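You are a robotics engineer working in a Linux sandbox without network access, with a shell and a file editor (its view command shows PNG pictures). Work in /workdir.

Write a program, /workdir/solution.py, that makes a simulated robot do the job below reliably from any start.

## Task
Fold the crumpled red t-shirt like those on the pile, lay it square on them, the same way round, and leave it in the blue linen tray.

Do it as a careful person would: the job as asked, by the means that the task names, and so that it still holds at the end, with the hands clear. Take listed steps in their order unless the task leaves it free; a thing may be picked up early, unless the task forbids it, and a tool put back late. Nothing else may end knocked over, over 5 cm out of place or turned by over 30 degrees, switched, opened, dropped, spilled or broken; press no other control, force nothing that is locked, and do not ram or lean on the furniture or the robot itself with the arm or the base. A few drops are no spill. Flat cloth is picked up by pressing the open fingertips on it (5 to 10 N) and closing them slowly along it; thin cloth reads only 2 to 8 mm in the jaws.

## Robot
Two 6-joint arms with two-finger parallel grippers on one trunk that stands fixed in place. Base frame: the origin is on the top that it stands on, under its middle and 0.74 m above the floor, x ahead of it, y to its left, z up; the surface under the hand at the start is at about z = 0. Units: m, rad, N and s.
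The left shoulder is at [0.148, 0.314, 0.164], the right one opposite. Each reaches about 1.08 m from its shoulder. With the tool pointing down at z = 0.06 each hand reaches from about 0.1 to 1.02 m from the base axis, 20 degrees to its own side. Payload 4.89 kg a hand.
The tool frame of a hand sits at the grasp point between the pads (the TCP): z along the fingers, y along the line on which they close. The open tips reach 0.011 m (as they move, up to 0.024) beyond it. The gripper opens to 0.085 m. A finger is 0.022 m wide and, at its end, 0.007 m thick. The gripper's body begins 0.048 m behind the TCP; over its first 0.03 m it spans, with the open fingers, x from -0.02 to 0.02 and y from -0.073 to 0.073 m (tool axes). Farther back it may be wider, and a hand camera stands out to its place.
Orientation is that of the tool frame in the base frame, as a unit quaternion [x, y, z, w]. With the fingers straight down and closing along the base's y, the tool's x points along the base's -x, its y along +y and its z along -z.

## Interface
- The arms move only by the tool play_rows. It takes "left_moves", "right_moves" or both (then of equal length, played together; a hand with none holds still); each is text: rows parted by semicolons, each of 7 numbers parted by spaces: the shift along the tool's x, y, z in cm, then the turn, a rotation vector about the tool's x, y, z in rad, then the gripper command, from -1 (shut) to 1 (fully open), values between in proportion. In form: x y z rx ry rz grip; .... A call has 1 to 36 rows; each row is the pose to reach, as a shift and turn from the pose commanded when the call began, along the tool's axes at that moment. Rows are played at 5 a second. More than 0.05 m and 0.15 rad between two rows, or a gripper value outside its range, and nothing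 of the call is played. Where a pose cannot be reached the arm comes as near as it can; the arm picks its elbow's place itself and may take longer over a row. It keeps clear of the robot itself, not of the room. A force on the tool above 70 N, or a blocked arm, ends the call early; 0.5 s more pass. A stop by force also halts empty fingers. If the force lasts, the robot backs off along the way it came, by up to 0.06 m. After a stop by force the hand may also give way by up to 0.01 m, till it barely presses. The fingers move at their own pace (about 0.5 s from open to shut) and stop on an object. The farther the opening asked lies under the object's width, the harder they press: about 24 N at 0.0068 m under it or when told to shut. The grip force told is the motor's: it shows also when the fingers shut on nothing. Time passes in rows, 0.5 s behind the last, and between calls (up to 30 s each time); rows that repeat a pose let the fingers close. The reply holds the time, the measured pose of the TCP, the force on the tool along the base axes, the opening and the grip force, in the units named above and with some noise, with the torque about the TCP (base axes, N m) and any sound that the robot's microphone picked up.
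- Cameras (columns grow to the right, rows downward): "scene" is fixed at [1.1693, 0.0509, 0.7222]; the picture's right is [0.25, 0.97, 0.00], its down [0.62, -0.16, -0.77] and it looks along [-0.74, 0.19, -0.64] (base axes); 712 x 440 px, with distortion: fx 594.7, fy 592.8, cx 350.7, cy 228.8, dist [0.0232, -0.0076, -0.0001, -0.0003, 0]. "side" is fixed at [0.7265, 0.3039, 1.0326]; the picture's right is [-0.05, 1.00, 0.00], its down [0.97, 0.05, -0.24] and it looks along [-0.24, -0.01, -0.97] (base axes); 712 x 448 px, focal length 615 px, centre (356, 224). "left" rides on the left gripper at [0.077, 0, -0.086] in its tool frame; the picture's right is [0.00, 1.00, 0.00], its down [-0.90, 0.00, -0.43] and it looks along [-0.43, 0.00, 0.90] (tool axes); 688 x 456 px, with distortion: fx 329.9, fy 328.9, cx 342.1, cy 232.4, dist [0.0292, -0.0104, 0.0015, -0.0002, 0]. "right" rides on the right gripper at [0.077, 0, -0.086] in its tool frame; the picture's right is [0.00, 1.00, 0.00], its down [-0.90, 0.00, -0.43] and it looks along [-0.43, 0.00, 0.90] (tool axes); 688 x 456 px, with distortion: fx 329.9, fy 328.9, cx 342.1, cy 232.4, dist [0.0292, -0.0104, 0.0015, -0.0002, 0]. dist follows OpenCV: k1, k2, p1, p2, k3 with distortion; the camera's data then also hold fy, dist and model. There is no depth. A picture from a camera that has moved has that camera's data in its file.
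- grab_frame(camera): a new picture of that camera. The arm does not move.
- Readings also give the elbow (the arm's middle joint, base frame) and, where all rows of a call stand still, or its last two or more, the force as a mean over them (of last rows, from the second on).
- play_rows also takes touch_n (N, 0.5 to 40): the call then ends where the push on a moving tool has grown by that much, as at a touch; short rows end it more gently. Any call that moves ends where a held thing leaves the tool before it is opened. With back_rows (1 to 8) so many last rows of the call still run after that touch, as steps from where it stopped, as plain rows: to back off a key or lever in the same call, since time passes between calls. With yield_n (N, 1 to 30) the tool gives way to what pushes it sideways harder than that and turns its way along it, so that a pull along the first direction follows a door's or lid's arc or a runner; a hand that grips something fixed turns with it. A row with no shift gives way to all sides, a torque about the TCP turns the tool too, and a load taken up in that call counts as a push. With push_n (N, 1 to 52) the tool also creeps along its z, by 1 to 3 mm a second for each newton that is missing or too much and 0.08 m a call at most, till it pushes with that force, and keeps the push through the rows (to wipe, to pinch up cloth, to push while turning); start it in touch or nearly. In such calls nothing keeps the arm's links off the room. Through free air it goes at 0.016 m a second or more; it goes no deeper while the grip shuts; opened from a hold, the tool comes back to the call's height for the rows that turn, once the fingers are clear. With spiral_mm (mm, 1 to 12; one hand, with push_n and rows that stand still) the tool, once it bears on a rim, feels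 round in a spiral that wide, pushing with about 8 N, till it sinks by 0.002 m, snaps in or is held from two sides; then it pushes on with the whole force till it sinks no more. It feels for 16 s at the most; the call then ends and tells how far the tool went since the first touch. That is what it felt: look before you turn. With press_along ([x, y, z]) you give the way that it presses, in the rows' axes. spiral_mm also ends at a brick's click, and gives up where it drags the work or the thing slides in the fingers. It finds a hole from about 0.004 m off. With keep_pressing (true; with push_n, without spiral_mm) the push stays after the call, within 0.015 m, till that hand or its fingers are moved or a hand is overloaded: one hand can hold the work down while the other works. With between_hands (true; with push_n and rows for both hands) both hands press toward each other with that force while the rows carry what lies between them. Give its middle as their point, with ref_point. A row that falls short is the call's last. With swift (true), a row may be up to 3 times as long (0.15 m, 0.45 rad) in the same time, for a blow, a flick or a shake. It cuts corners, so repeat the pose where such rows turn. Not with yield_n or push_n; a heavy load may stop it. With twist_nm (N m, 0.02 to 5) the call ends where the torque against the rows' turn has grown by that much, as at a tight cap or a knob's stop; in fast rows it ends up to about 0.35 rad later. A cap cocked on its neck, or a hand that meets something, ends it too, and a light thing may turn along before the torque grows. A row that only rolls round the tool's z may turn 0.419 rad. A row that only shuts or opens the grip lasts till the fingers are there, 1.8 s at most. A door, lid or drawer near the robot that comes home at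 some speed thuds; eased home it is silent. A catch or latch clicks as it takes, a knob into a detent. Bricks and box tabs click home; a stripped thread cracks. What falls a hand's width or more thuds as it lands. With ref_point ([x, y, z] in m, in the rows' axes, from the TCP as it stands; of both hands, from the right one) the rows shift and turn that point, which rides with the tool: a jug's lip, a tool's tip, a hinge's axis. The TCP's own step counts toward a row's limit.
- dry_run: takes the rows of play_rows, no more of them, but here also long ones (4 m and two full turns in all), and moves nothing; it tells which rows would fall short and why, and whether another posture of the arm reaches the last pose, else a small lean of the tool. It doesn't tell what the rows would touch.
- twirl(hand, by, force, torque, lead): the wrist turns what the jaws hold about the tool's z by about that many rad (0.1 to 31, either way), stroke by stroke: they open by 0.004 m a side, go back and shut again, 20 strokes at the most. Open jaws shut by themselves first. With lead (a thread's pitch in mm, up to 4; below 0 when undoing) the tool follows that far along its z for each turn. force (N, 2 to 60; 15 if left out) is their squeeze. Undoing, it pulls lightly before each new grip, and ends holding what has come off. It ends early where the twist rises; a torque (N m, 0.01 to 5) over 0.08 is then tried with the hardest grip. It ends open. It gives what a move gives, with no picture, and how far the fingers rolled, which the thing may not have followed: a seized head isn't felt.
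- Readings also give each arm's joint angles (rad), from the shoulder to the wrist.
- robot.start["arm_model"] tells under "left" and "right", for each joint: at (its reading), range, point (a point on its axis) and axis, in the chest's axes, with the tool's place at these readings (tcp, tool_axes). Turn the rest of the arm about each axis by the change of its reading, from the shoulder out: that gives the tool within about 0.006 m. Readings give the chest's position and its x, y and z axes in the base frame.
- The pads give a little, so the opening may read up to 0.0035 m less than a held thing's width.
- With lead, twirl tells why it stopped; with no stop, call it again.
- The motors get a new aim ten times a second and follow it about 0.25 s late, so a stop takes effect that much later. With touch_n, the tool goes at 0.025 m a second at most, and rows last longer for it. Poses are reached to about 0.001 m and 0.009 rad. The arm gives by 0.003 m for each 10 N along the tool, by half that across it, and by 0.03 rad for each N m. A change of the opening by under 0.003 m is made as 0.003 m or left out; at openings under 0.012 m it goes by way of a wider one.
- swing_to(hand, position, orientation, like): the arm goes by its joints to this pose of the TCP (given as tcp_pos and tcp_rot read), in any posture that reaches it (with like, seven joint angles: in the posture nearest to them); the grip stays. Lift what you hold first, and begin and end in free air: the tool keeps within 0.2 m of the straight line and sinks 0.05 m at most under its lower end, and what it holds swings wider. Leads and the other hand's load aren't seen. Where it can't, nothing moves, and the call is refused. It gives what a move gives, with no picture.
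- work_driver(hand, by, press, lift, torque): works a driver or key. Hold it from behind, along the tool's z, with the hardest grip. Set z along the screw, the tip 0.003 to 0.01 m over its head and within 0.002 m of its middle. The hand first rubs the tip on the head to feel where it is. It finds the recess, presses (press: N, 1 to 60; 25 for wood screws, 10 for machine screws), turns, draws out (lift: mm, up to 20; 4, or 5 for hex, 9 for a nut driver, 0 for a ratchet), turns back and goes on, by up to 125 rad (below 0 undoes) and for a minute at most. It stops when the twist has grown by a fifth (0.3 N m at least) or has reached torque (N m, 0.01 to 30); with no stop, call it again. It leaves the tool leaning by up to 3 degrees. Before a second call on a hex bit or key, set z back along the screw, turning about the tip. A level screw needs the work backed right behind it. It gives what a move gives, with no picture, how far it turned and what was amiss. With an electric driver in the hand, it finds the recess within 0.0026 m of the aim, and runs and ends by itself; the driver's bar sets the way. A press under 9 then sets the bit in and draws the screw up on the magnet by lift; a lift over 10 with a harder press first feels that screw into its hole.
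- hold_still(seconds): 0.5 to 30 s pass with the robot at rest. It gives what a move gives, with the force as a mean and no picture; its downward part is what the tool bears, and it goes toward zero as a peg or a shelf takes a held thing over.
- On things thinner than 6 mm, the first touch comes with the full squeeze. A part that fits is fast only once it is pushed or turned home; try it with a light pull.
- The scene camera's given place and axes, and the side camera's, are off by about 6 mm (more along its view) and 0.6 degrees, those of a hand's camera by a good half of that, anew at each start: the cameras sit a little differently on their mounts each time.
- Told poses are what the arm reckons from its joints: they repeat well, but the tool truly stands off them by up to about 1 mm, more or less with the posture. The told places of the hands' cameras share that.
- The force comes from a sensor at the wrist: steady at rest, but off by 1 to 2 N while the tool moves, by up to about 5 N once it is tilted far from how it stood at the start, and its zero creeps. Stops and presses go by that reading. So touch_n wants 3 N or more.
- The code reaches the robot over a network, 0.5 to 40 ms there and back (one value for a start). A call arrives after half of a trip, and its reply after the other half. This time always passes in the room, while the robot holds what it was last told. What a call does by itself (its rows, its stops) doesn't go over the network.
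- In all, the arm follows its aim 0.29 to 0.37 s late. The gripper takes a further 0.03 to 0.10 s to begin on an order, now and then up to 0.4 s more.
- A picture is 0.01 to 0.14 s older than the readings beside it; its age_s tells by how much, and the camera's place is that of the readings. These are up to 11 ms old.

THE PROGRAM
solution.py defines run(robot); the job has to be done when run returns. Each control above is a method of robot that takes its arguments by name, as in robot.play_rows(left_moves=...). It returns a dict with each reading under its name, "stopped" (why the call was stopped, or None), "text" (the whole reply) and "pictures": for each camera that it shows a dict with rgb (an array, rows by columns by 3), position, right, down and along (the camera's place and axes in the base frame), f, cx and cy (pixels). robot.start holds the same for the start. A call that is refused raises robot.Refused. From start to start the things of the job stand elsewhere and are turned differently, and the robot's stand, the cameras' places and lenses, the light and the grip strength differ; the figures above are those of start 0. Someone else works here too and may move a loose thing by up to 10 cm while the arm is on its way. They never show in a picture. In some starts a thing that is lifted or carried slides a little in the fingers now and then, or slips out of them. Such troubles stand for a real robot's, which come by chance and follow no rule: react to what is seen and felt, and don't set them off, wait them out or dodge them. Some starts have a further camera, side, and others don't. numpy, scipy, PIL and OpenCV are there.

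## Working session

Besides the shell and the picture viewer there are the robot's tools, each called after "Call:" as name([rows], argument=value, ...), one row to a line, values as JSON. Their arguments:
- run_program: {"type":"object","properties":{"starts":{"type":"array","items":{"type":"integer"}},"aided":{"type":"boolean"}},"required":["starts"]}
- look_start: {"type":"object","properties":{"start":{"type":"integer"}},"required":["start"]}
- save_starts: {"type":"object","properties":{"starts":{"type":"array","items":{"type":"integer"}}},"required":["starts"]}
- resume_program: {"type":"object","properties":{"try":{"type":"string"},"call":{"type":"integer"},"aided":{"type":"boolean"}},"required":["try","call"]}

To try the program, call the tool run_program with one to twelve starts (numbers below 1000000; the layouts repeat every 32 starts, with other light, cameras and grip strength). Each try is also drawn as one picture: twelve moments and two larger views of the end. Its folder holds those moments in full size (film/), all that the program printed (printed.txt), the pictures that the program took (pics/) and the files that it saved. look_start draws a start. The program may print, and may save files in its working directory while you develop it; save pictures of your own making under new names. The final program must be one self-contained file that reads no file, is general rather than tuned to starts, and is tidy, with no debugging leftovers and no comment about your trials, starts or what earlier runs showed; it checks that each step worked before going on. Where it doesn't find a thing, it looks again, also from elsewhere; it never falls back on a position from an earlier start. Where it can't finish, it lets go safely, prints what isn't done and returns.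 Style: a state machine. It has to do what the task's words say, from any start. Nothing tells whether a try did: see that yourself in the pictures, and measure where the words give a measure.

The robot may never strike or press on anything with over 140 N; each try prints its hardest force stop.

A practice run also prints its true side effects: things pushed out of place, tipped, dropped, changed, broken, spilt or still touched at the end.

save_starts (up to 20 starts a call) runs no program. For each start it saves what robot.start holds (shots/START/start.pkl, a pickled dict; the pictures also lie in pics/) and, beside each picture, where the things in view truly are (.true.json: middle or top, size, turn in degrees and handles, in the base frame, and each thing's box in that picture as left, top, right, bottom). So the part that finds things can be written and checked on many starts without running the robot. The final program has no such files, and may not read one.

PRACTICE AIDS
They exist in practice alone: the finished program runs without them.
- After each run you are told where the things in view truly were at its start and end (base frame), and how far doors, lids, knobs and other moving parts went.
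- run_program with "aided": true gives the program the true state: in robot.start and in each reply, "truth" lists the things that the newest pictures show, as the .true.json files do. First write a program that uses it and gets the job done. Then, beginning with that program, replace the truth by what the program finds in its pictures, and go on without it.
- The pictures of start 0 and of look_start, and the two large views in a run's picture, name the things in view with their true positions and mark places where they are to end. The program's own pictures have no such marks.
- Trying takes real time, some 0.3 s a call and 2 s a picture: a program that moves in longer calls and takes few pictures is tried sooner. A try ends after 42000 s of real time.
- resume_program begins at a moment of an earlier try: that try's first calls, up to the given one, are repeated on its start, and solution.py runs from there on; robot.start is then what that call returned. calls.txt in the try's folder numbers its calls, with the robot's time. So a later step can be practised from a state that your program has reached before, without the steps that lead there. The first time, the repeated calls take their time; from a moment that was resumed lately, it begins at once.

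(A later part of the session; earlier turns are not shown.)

View /workdir/view/o.jpg

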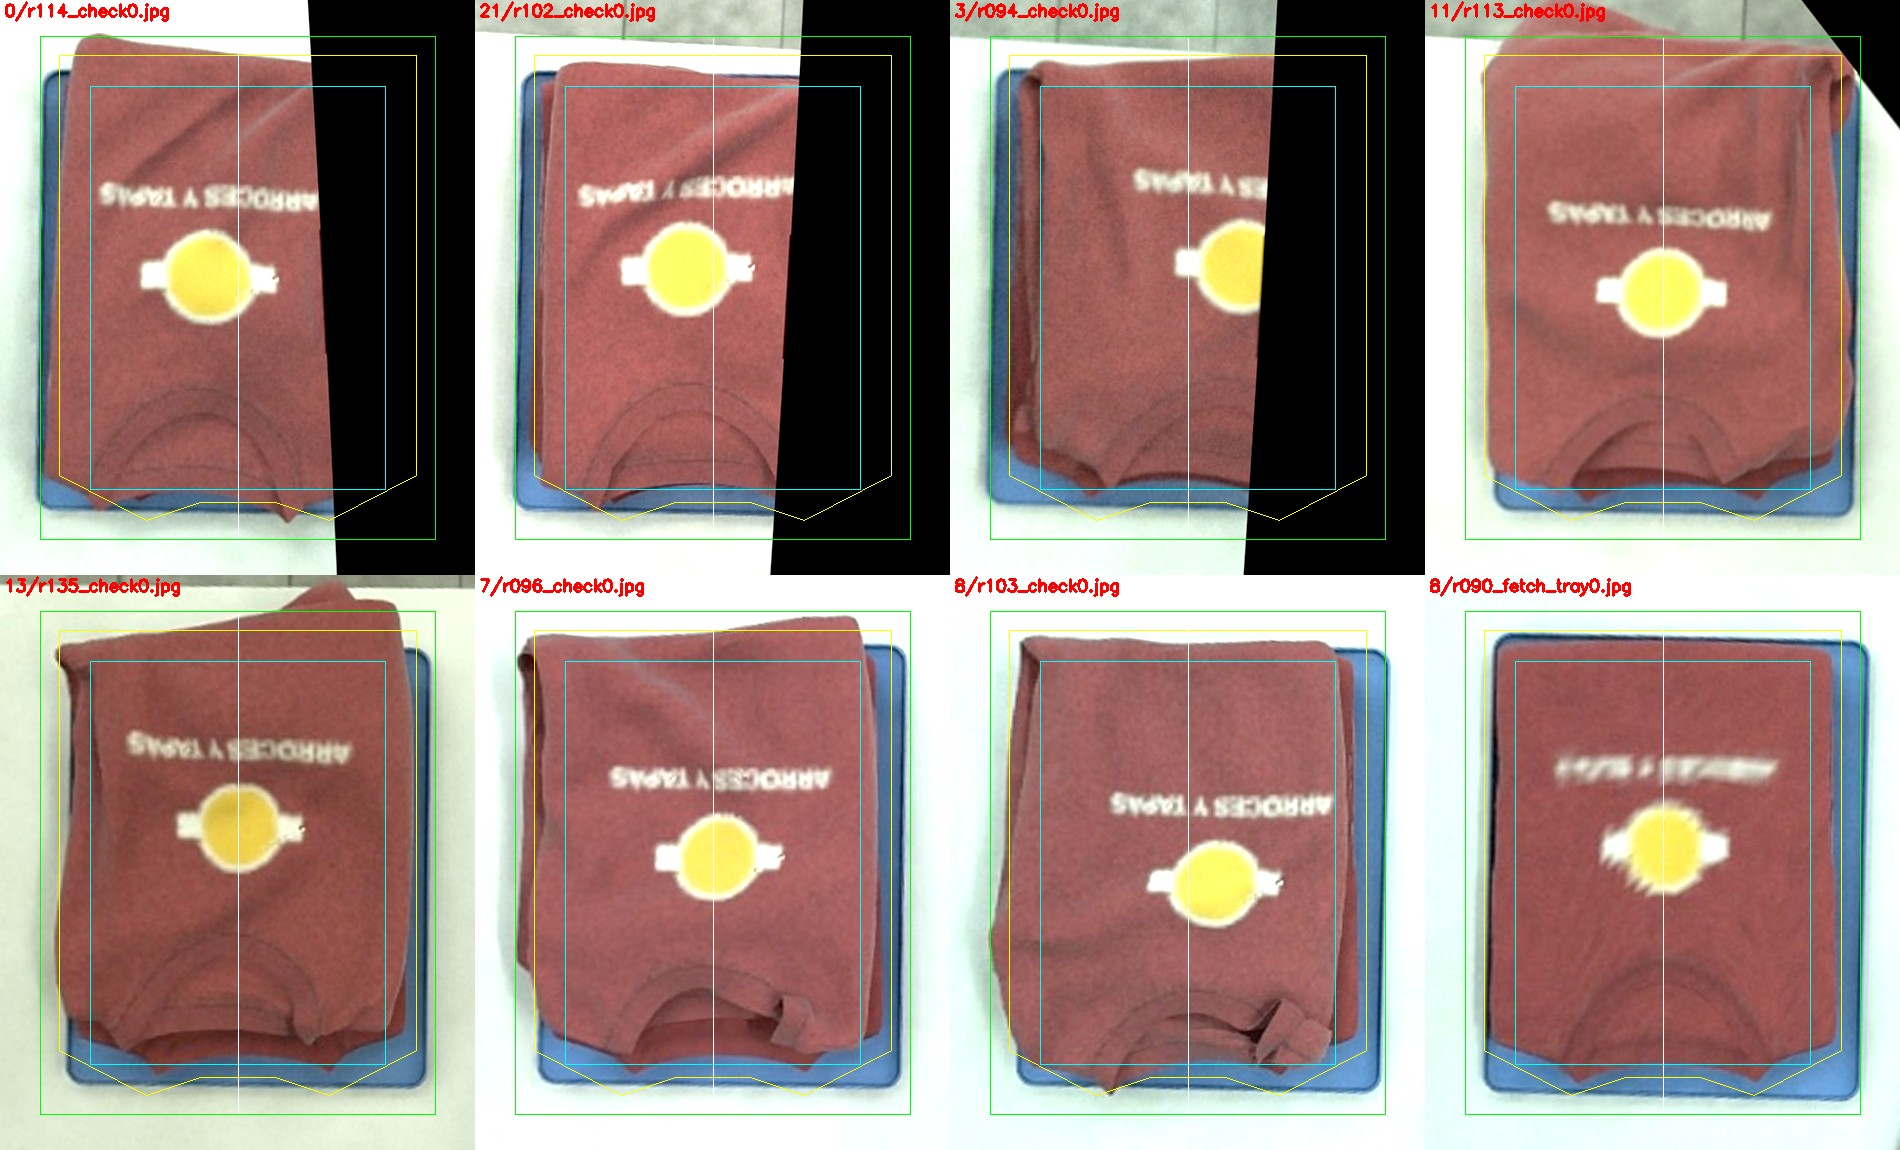

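```bash
cd /workdir; ls; ls runs sim tools; for d in src_v*; do echo == $d; sed -n 1,9p $d/a_arms.py; grep -n '^    def ' $d/c_job.py | sed 's/.*def //; s/(.*//' | tr '\n' ' '; echo; done
```

```text
build.sh
devsol.py
exp
final.py
pics
real.sh
runs
shots
sim
solution.py
src
src_F
src_v1
src_v2
src_v3
start0
tools
view
runs:
003_start18
004_start13
004_start18
004_start8
005_start0
005_start1
005_start12
005_start13
005_start17
005_start18
005_start2
005_start25
005_start26
005_start3
005_start7
005_start8
006_start1
006_start13
006_start22
006_start4
007_start0
007_start1
007_start13
007_start22
008_start0
008_start1
008_start22
008_start7
009_start12
009_start2
009_start21
009_start3
010_start12
011_start3
012_start0
012_start21
012_start3
012_start7
013_start11
013_start13
013_start7
013_start8

sim:
cloth.py
go.py
heaps
jit.py
many.sh
out
reg.sh
t1.py
t2.py
t3.py
t4.py
t5.py
world.py

tools:
dbl.py
dm.py
enh.py
geo.py
lastpic.sh
mock.py
mont.py
o3.py
ov2.py
overview.py
pk.py
pl.py
reach2.py
replay.py
rooms.py
st.sh
tips.py
tl.py
tpl.py
tpl2.py
vw.py
why.py
== src_v1
"""Fold the crumpled red t-shirt and lay it square on the pile in the linen tray.

The shirt is spread by holding it at two corners and drawing it over the table until it lies flat
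on its face. One side is folded in and the hem is brought up to the shoulders. Lifted by the folded
side, it is then let down on the pile in a zigzag that tucks the other side under. Every state
begins with a look, and whatever goes wrong leads back to spreading.
"""
import copy
import itertools
kept over at __init__ look look_around see_cloth see_tray first_way plan_turn plan_side_fold plan_cross_fold plan_drape can_fold pinch_and_carry stretch lay folding_goal open_goal move_tray survey make_room assess pull_out trail take_far_end lay_open spread fold_side fold_across measure fetch_tray drape check finish recover 
== src_v2
"""Fold the crumpled red t-shirt and lay it square on the pile in the linen tray.

The shirt is spread by holding it at two corners and drawing it over the table until it lies flat
on its face. One side is folded in and the hem is brought up to the shoulders. Lifted by the folded
side, it is then let down on the pile in a zigzag that tucks the other side under. Every state
begins with a look, and whatever goes wrong leads back to spreading.
"""
import copy
import itertools
kept at __init__ look look_around see_cloth see_tray first_way stretch lay move_tray diagonal_goal open_goal side_folds fold_goal docks survey assess pull_out trail take_far_end lay_open spread fold_hem measure fetch_tray drape check finish recover 
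== src_v3
"""Fold the crumpled red t-shirt and lay it square on the pile in the linen tray.

The shirt is spread by holding it at two corners and drawing it over the table until it lies flat
on its face. One side is folded in and the hem is brought up to the shoulders. Lifted by the folded
side, it is then let down on the pile in a zigzag that tucks the other side under. Every state
begins with a look, and whatever goes wrong leads back to spreading.
"""
import copy
import itertools
kept at __init__ look look_around see_cloth see_tray first_way stretch choose lay turn_over fold_options move_tray diagonal_goal open_goal flat_goal fold_goal docks plan_drape survey assess pull_out trail take_far_end lay_open spread draw_flat fold_side fold_hem measure fetch_tray drape left_behind check finish recover 
```

```bash
cd /workdir; cat sim/go.py; wc -l sim/*.py sim/*.c* sim/*.sh 2>/dev/null; cat sim/many.sh
```

```text
import sys,shutil,os,time; from world import *
st=int(sys.argv[1]); opt=eval('dict('+','.join(sys.argv[2:])+')'); d=f'/workdir/sim/out/{st}'; shutil.rmtree(d,ignore_errors=True); os.makedirs(d)
g={}; src=os.environ.get('SRC','/workdir/devsol.py'); exec(compile(open(src).read(),src,'exec'),g); g['LAST_INSETS']=(0.024,0.024); g['ZIGZAG'][:3]=[(0.33,0.035,0.51),(0.2,0.293,0.278),(0.2,0.138,0.172)]; g['_Log'].dir=d; g['DEV'].update(opt)
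w=World(st,out=1,slip=opt.get('slip',0))
if opt.get('flat'):
    x,y,a,f=opt['flat']; q=np.c_[UV[:,1]-0.34,UV[:,0]*f]@axes(math.radians(a))[:2,:2]; X[:,:2]=q+[x,y]; X[:,2]=0.003; V[:]=0
w.every=opt.get('every',5); t=time.time(); g['run'](w)
w.frames.append(w.top(w.pile,800)); w.save(d+'/film.jpg',6)
print(st,f'{time.time()-t:.0f}s t={w.t:.0f}',w.verdict(),w.notes[:5]); print('  ',' '.join(l.split('STATE')[1].strip() if 'STATE' in l else '['+l.split('TROUBLE')[1].strip()+']' for l in open(d+'/log.txt') if 'STATE' in l or 'TROUBLE' in l))
  191 sim/cloth.py
    9 sim/go.py
  164 sim/jit.py
   13 sim/t1.py
   17 sim/t2.py
   23 sim/t3.py
   28 sim/t4.py
   32 sim/t5.py
  204 sim/world.py
    4 sim/many.sh
    4 sim/reg.sh
  689 total
#!/bin/sh
# many.sh "opts" starts...
cd /workdir/sim; o=$1; shift; export OMP_NUM_THREADS=1 OPENBLAS_NUM_THREADS=1
printf '%s\n' "$@" | xargs -P2 -I{} sh -c "python3 go.py {} $o > /tmp/o{} 2>&1"; for s in "$@"; do cut -c1-700 /tmp/o$s; done
```

```bash
cd /workdir; ls src_F exp; grep -n '^    def \|^def ' src_F/c_job.py | sed 's/.*def //; s/(.*//' | tr '\n' ' '; echo; grep -A1 '^    def ' src_F/c_job.py | grep '"""' ; for r in runs/00[6-9]* runs/01[01]*; do echo $r $(grep -o 'STATE .*' $r/log.txt | cut -c7- | tr '\n' ' '); done; cat sim/cloth.py
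```

```text
exp:
base.py
e1.py
e2.py
e3.py

src_F:
a_arms.py
b_eyes.py
c_job.py
dev.py
ramp reach_effort effort either_way drawn_flat draped rough_layouts flat_layout crease_places tuck_layout waist_places pile_layout stage_effort placements kept trail_lines pair_step lifted descent spaced carry_steps lay_legs push_ways at camera_aim rest_aim __init__ look look_around see_cloth see_tray first_way stretch lay move_tray diagonal_goal open_goal tuck_goal docks strip_goal survey assess pull_out trail take_far_end lay_open spread tuck measure fetch_tray place check finish recover run 
        """Views from above some targets, one for each hand named; the other hand rests or keeps still."""
        """Looks where the shirt is expected, and again from above what shows of it if that is not all."""
        """Finds the tray and its pile from straight above."""
        """The cheapest of some ways to make a move, each given as legs of steps."""
        """Moves the hands apart until the cloth between them is taut; returns their distance."""
        """Takes the shirt, unless it is held, and lays it out by the cheapest option that the arms can serve."""
        """Pushes the tray with the left hand's fingertips until its middle is at a place."""
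        """A doubled shirt should have each end of its fold, and the corner opposite, where the hands can take them."""
        """A shirt that is only spread should have the corners of a side where the hands can take them."""
        """A flat shirt should have one of some sides on the bare table, where the hands can take it."""
        """Places right of its own to which the tray could be pushed, and the cost of each beside some strips."""
        """A strip should lie on the table beside the docked tray, with its waist where the hands can take it."""
        """Finds the table, the tray and the pile."""
        """Looks how the shirt lies and chooses what to do with it."""
        """Pinches a tip of the heap and lifts it."""
        """Hangs the shirt from one hand and trails it on the table, so that its lowest corner ends farthest off."""
        """Takes the trailing end with the free hand and stretches the shirt between the hands."""
        """Lays the shirt down from the two corners by which it is stretched."""
        """Takes the shirt by the hem or by one side and draws it flat, face up if that can be done."""
        """Lifts the flat shirt by the crease of one side and lets it down in a zigzag, with both sides under."""
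        """Checks the strip and finds the ends of its waist."""
        """Brings the tray to where both hands can reach across it."""
        """Lifts the strip by its waist and lets it down on the pile, collar first, with the hem under."""
        """Looks whether the shirt lies square on the pile."""
        """Puts the tray back and takes the hands away."""
        """Puts down what the hands still hold and begins again with a look."""
runs/006_start1 survey make_room
runs/006_start13 survey make_room
runs/006_start22 survey make_room
runs/006_start4 survey make_room
runs/007_start0 survey make_room assess pull_out trail take_far_end lay_open assess pull_out trail take_far_end lay_open assess spread recover make_room assess pull_out trail take_far_end trail take_far_end
runs/007_start1 survey make_room assess pull_out trail take_far_end trail take_far_end lay_open assess spread recover make_room assess pull_out trail take_far_end trail take_far_end lay_open assess spread
runs/007_start13 survey make_room assess pull_out trail take_far_end trail take_far_end lay_open assess spread pull_out trail take_far_end lay_open recover make_room assess pull_out trail take_far_end trail
runs/007_start22 survey make_room assess pull_out trail take_far_end trail take_far_end lay_open assess pull_out trail take_far_end lay_open assess spread recover make_room assess pull_out trail take_far_end
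runs/008_start0 survey make_room assess pull_out trail take_far_end lay_open assess pull_out trail take_far_end lay_open assess spread assess spread recover make_room assess spread assess spread
runs/008_start1 survey make_room assess pull_out trail take_far_end trail take_far_end lay_open assess spread assess fold_side fold_across measure fetch_tray recover
runs/008_start22 survey make_room assess pull_out trail take_far_end lay_open assess spread assess spread assess fold_side fold_across measure fetch_tray drape check finish
runs/008_start7 survey make_room assess pull_out trail take_far_end lay_open assess pull_out trail take_far_end lay_open assess spread assess spread assess fold_side fold_across measure fetch_tray drape check finish recover
runs/009_start12 survey pull_out trail take_far_end lay_open assess spread fold_hem measure fetch_tray recover
runs/009_start2 survey pull_out trail take_far_end trail take_far_end lay_open assess spread fold_hem spread pull_out trail take_far_end lay_open assess spread fold_hem measure fetch_tray recover
runs/009_start21 survey pull_out trail take_far_end trail take_far_end lay_open assess spread assess spread fold_hem measure fetch_tray drape recover
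runs/009_start3 survey pull_out trail take_far_end trail take_far_end lay_open assess spread fold_hem spread fold_hem measure fetch_tray drape check finish
runs/010_start12
runs/011_start3
import numpy as np, cv2
from scipy.spatial import Delaunay
import jit
HALF=[(0.233,0),(0.24,0.406),(0.292,0.387),(0.375,0.503),(0.208,0.603),(0.075,0.65),(0.03,0.632)]
OUT=np.array(HALF+[(-x,y) for x,y in HALF[::-1]])
def mesh(h=0.023):
    B=[]; key=[]
    for a,b in zip(OUT,np.roll(OUT,-1,0)):
        n=max(1,round(np.linalg.norm(b-a)/h)); key.append(len(B)); B+=[a+(b-a)*k/n for k in range(n)]
    c=(OUT*1000).astype(np.float32); ins=lambda p:cv2.pointPolygonTest(c,(float(p[0]*1000),float(p[1]*1000)),True)/1000
    rg=np.random.default_rng(0); I=[]
    for j,y in enumerate(np.arange(h*0.866,0.7,h*0.866)):
        for x in np.arange(-20,20)*h+(j%2)*h/2:
            if ins((x,y))>0.5*h: I.append(np.array([x,y])+rg.normal(0,h*0.07,2))
    U=np.array(B+I); t=Delaunay(U).simplices
    cr=lambda t:(U[t[:,1],0]-U[t[:,0],0])*(U[t[:,2],1]-U[t[:,0],1])-(U[t[:,1],1]-U[t[:,0],1])*(U[t[:,2],0]-U[t[:,0],0])
    t=t[[ins(U[k].mean(0))>0.002 for k in t]]; f=cr(t)<0; t[f]=t[f][:,::-1]
    return U,t,key,len(B)
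UV,tri,KEY,NBND=mesh(); N=len(UV); NT=len(tri)
ed={}
for t in tri:
    for k in range(3): ed.setdefault(tuple(sorted((t[k],t[(k+1)%3]))),[]).append(t[(k+2)%3])
el=list(ed); np.random.default_rng(1).shuffle(el); el=[tuple(e) for e in el]
f4=lambda *s:np.zeros(s,'f4'); i4=lambda *s:np.zeros(s,'i4')
TR=tri.astype('i4').copy(); E=np.array(el,'i4'); NE=len(E); EL=np.linalg.norm(UV[E[:,0]]-UV[E[:,1]],axis=1).astype('f4')
BI=np.array([[*e,*ed[e]] for e in el if len(ed[e])==2],'i4'); NB=len(BI); BK=f4(NB,4)
for k,q in enumerate(BI):
    w=np.linalg.svd(np.c_[UV[q],np.ones(4)].T)[2][-1]; BK[k]=w/np.linalg.norm(w)
U4=f4(N,4); U4[:,:2]=UV
X=f4(N,4); D=f4(N,4); V=f4(N,4); W=np.ones(N,'f4'); XR=f4(N,4); NRM=f4(N,4)
PIN=-np.ones(N,'i4'); PT=f4(N,4); PV=f4(N,4); FH=f4(3,4); NOC=i4(N)
MC=60000; CAND=i4(MC,5); ACT=i4(MC,4); AW=f4(MC,4); AN=f4(MC,4); CNT=i4(4)
BOX=f4(8,4,4); CYL=f4(4,4); PAR=f4(16)
GS=4096; HEAD=i4(GS); NXT=i4(NE+NT); CEN=f4(NE+NT,4); TMP=f4(4,4)
DT=1/3000; TH=0.005; MARG=0.009; CELL=0.045
PAR[:7]=[0.55,0.5,1.0,2.5,1500,0.003,0.002]   # mu table, mu cloth, drag, normal drag, bending, bend damping
IW,IH=712,456; ZB=f4(IH,IW); ID=i4(IH,IW); BA=f4(IH,IW,4); RT=f4(20000,3,4)
SRC='''
def hsh(x:i,y:i,z:i)->i:
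    return (x*73+y*619+z*1931)&4095
def ptri(p:v,a:v,b:v,c:v)->v:
    ab=b-a; ac=c-a; ap=p-a; d1=dot(ab,ap); d2=dot(ac,ap); aa=dot(ab,ab); bb=dot(ac,ac); m=dot(ab,ac)
    if d1<=0 and d2<=0: return vec(1,0,0)
    d3=d1-aa; d4=d2-m
    if d3>=0 and d4<=d3: return vec(0,1,0)
    vc=d1*d4-d3*d2
    if vc<=0 and d1>=0 and d3<=0: return vec(1-d1/aa,d1/aa,0)
    d5=d1-m; d6=d2-bb
    if d6>=0 and d5<=d6: return vec(0,0,1)
    vb=d5*d2-d1*d6
    if vb<=0 and d2>=0 and d6<=0: return vec(1-d2/bb,0,d2/bb)
    va=d3*d6-d5*d4
    if va<=0 and d4>=d3 and d5>=d6:
        w=(d4-d3)/(d4-d3+d5-d6+1e-20); return vec(0,1-w,w)
    s=1/(va+vb+vc+1e-30)
    return vec(va*s,vb*s,vc*s)
def pseg(a:v,b:v,c:v,d:v)->v:
    u=b-a; w=d-c; r=a-c; A=dot(u,u); B=dot(u,w); Cc=dot(w,w); e=dot(u,r); f=dot(w,r); den=A*Cc-B*B
    s=min(1.0,max(0.0,(B*f-e*Cc)/(den+1e-14))); t=min(1.0,max(0.0,(B*s+f)/Cc)); s=min(1.0,max(0.0,(B*t-e)/A))
    return vec(1-s,s,t-1,-t)
def wts(k:i,a:v,b:v,c:v,d:v)->v:
    if k: return pseg(a,b,c,d)
    w=ptri(a,b,c,d)
    return vec(1,-w.x,-w.y,-w.z)
def addc(k:i,a:i,b:i,c:i,d:i):
    w=wts(k,X[a],X[b],X[c],X[d]); r=X[a]*w.x+X[b]*w.y+X[c]*w.z+X[d]*w.w; n=CNT[0]
    if dot(r,r)<(TH+MARG)*(TH+MARG) and n<MC:
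        u=U4[a]*w.x+U4[b]*w.y+U4[c]*w.z+U4[d]*w.w
        if dot(u,u)>dot(r,r)*1.3+0.00003:
            CAND[n,0]=a; CAND[n,1]=b; CAND[n,2]=c; CAND[n,3]=d; CAND[n,4]=k; CNT[0]=n+1
def broad():
    CNT[0]=0; CNT[2]+=1
    for m in range(2):
        for k in range(GS): HEAD[k]=-1
        for t in range(NE if m else NT):
            if m: c=(X[E[t,0]]+X[E[t,1]])*0.5
            else: c=(X[TR[t,0]]+X[TR[t,1]]+X[TR[t,2]])*0.333333
            CEN[t]=c; g=floor(c/CELL); h=hsh(int(g.x),int(g.y),int(g.z)); NXT[t]=HEAD[h]; HEAD[h]=t
        for i in range(NE if m else N):
            if m: p=CEN[i]
            else: p=X[i]
            lo=floor((p-0.028)/CELL); hi=floor((p+0.028)/CELL)
            for x in range(int(lo.x),int(hi.x)+1):
                for y in range(int(lo.y),int(hi.y)+1):
                    for z in range(int(lo.z),int(hi.z)+1):
                        t=HEAD[hsh(x,y,z)]
                        while t>=0:
                            r=CEN[t]-p; r2=dot(r,r)
                            if m:
                                if t>i and r2<0.00075:
                                    a=E[i,0]; b=E[i,1]; e=E[t,0]; f=E[t,1]; u=(U4[a]+U4[b]-U4[e]-U4[f])*0.5
                                    if a!=e and a!=f and b!=e and b!=f and dot(u,u)>1.2*r2: addc(1,a,b,e,f)
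                            elif r2<0.00065:
                                a=TR[t,0]; b=TR[t,1]; e=TR[t,2]
                                if a!=i and b!=i and e!=i: addc(0,i,a,b,e)
                            t=NXT[t]
    for i in range(N): XR[i]=X[i]
def narrow():
    n=0
    for k in range(CNT[0]):
        a=CAND[k,0]; b=CAND[k,1]; c=CAND[k,2]; d=CAND[k,3]; m=CAND[k,4]
        if NOC[a]+NOC[b]+NOC[c]+NOC[d]: continue
        w=wts(m,X[a],X[b],X[c],X[d]); r=X[a]*w.x+X[b]*w.y+X[c]*w.z+X[d]*w.w; r2=dot(r,r)
        if m and (w.x<0.02 or w.y<0.02 or w.z>-0.02 or w.w>-0.02): continue
        if r2<(TH+0.0012)*(TH+0.0012) and r2>0.0000006:
            ACT[n,0]=a; ACT[n,1]=b; ACT[n,2]=c; ACT[n,3]=d; AW[n]=w; AN[n]=r/sqrt(r2); n+=1
    CNT[1]=n
def touch(i:i,n:v,pen:f,mu:f):
    d=D[i]+n*min(pen,0.0004); t=d-n*dot(d,n); l=sqrt(dot(t,t))+1e-12
    D[i]=d-t*min(1.0,mu*pen/l)
def sub(ph:i):
    kb=PAR[4]*DT*DT; kd=PAR[4]*PAR[5]*DT*DT
    for i in range(N):
        v=V[i]; vn=dot(v,NRM[i]); v=v-(v*PAR[2]+NRM[i]*(vn*PAR[3]*(1+abs(vn))))*DT; D[i]=(v+vec(0,0,-9.81*DT))*DT
    if ph==0:
        for k in range(NB):
            a=BI[k,0]; b=BI[k,1]; c=BI[k,2]; d=BI[k,3]; w=BK[k]
            r=((X[a]*w.x+X[b]*w.y+X[c]*w.z+X[d]*w.w)*kb+(V[a]*w.x+V[b]*w.y+V[c]*w.z+V[d]*w.w)*(kd*3))*3
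            D[a]-=r*w.x; D[b]-=r*w.y; D[c]-=r*w.z; D[d]-=r*w.w
    for i in range(N):
        if PIN[i]>=0: D[i]=PV[i]*DT
    for k in range(NE):
        a=E[k,0]; b=E[k,1]; r=(X[a]-X[b])+(D[a]-D[b]); l=sqrt(dot(r,r))+1e-9; s=l-EL[k]
        if s<0: s=s*PAR[6]
        r=r*(s/(l*(W[a]+W[b]+1e-3))); D[a]-=r*W[a]; D[b]+=r*W[b]
        if W[a]+W[b]==1:
            if W[a]==0: FH[PIN[a]]-=r
            else: FH[PIN[b]]+=r
    for k in range(CNT[1]):
        a=ACT[k,0]; b=ACT[k,1]; c=ACT[k,2]; d=ACT[k,3]; w=AW[k]; n=AN[k]
        dd=D[a]*w.x+D[b]*w.y+D[c]*w.z+D[d]*w.w; dn=dot(dd,n); gap=TH-dot(X[a]*w.x+X[b]*w.y+X[c]*w.z+X[d]*w.w,n)
        pen=min(gap,0.00001)-dn
        if pen>0:
            t=dd-n*dn; l=sqrt(dot(t,t))+1e-12; r=(n*pen-t*min(1.0,PAR[1]*pen/l))/(dot(w,w)+w.w*w.w)
            D[a]+=r*(w.x*W[a]); D[b]+=r*(w.y*W[b]); D[c]+=r*(w.z*W[c]); D[d]+=r*(w.w*W[d])
    for i in range(N):
        if W[i]>0:
            p=X[i]+D[i]
            if p.z<0.14:
                for k in range(CNT[3]):
                    r=p-BOX[k,0]; h=BOX[k,3]
                    if abs(r.z)<h.z+TH:
                        q=vec(dot(r,BOX[k,1]),dot(r,BOX[k,2]),r.z); e=abs(q)-h; m=max(e.x,e.y,e.z)
                        if m<TH*0.5:
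                            if m>0: o=max(e,vec(0,0,0)); m=sqrt(dot(o,o)); o=o/m
                            else: o=vec(e.x>=m,e.y>=m,e.z>=m)
                            if m<TH*0.5:
                                n=BOX[k,1]*(o.x if q.x>0 else -o.x)+BOX[k,2]*(o.y if q.y>0 else -o.y)+vec(0,0,o.z if q.z>0 else -o.z)
                                touch(i,n,TH*0.5-m,PAR[0])
            if p.x<0.16:
                for k in range(3):
                    c4=CYL[k]; r=vec(p.x-c4.x,p.y-c4.y,0); l=sqrt(dot(r,r))+1e-9
                    if l<c4.w and p.z<c4.z: touch(i,r/l,c4.w-l,0.3)
        X[i]+=D[i]; V[i]=D[i]/DT
def step(ms:i):
    for i in range(N):
        NRM[i]=vec(0,0,0)
        if PIN[i]>=0: PV[i]=(PT[i]-X[i])*(1000/ms)
    for t in range(NT):
        a=TR[t,0]; b=TR[t,1]; c=TR[t,2]; n=cross(X[b]-X[a],X[c]-X[a]); NRM[a]+=n; NRM[b]+=n; NRM[c]+=n
    for i in range(N): NRM[i]=NRM[i]/(sqrt(dot(NRM[i],NRM[i]))+1e-12)
    for s in range(ms):
        if s%2==0:
            lo=vec(9,9,9); hi=vec(-9,-9,-9)
            for i in range(N): d=X[i]-XR[i]; lo=min(lo,d); hi=max(hi,d)
            d=hi-lo
            if dot(d,d)>MARG*MARG*1.5: broad()
            narrow()
        for k in range(3): sub(k)
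def raster(n:i,w:i,h:i):
    for t in range(n):
        a=RT[t,0]; b=RT[t,1]; c=RT[t,2]
        if min(a.z,b.z,c.z)<=0: continue
        den=(b.x-a.x)*(c.y-a.y)-(b.y-a.y)*(c.x-a.x)
        if abs(den)<1e-6: continue
        for y in range(max(0,int(min(a.y,b.y,c.y))),min(h,int(max(a.y,b.y,c.y))+1)):
            for x in range(max(0,int(min(a.x,b.x,c.x))),min(w,int(max(a.x,b.x,c.x))+1)):
                u=((x-a.x)*(c.y-a.y)-(y-a.y)*(c.x-a.x))/den; v=((b.x-a.x)*(y-a.y)-(b.y-a.y)*(x-a.x))/den
                if u>=-1e-4 and v>=-1e-4 and u+v<=1.0001:
                    q=vec((1-u-v)*a.z,u*b.z,v*c.z); z=q.x+q.y+q.z
                    if z>ZB[y,x]: ZB[y,x]=z; ID[y,x]=t; BA[y,x]=q/z
'''
K=jit.build(SRC,globals())
if __name__=='__main__':
    import time
    BOX[0]=[[0.4,0,-0.05,0],[1,0,0,0],[0,1,0,0],[1,1,0.05,0]]; CNT[3]=1; CYL[:]=9
    X[:,0]=0.4+0.02*np.sin(UV[:,0]*15); X[:,1]=UV[:,0]; X[:,2]=UV[:,1]+0.05
    for k in range(6):
        t=time.time()
        for j in range(50): K['step'](10)
        print(N,NE,round(time.time()-t,2),CNT,X[:,2].max(),np.abs(V).max(),np.ptp(X[:,:3],axis=0))grep: runs/010_start12/log.txt: No such file or directory
grep: runs/011_start3/log.txt: No such file or directory
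```

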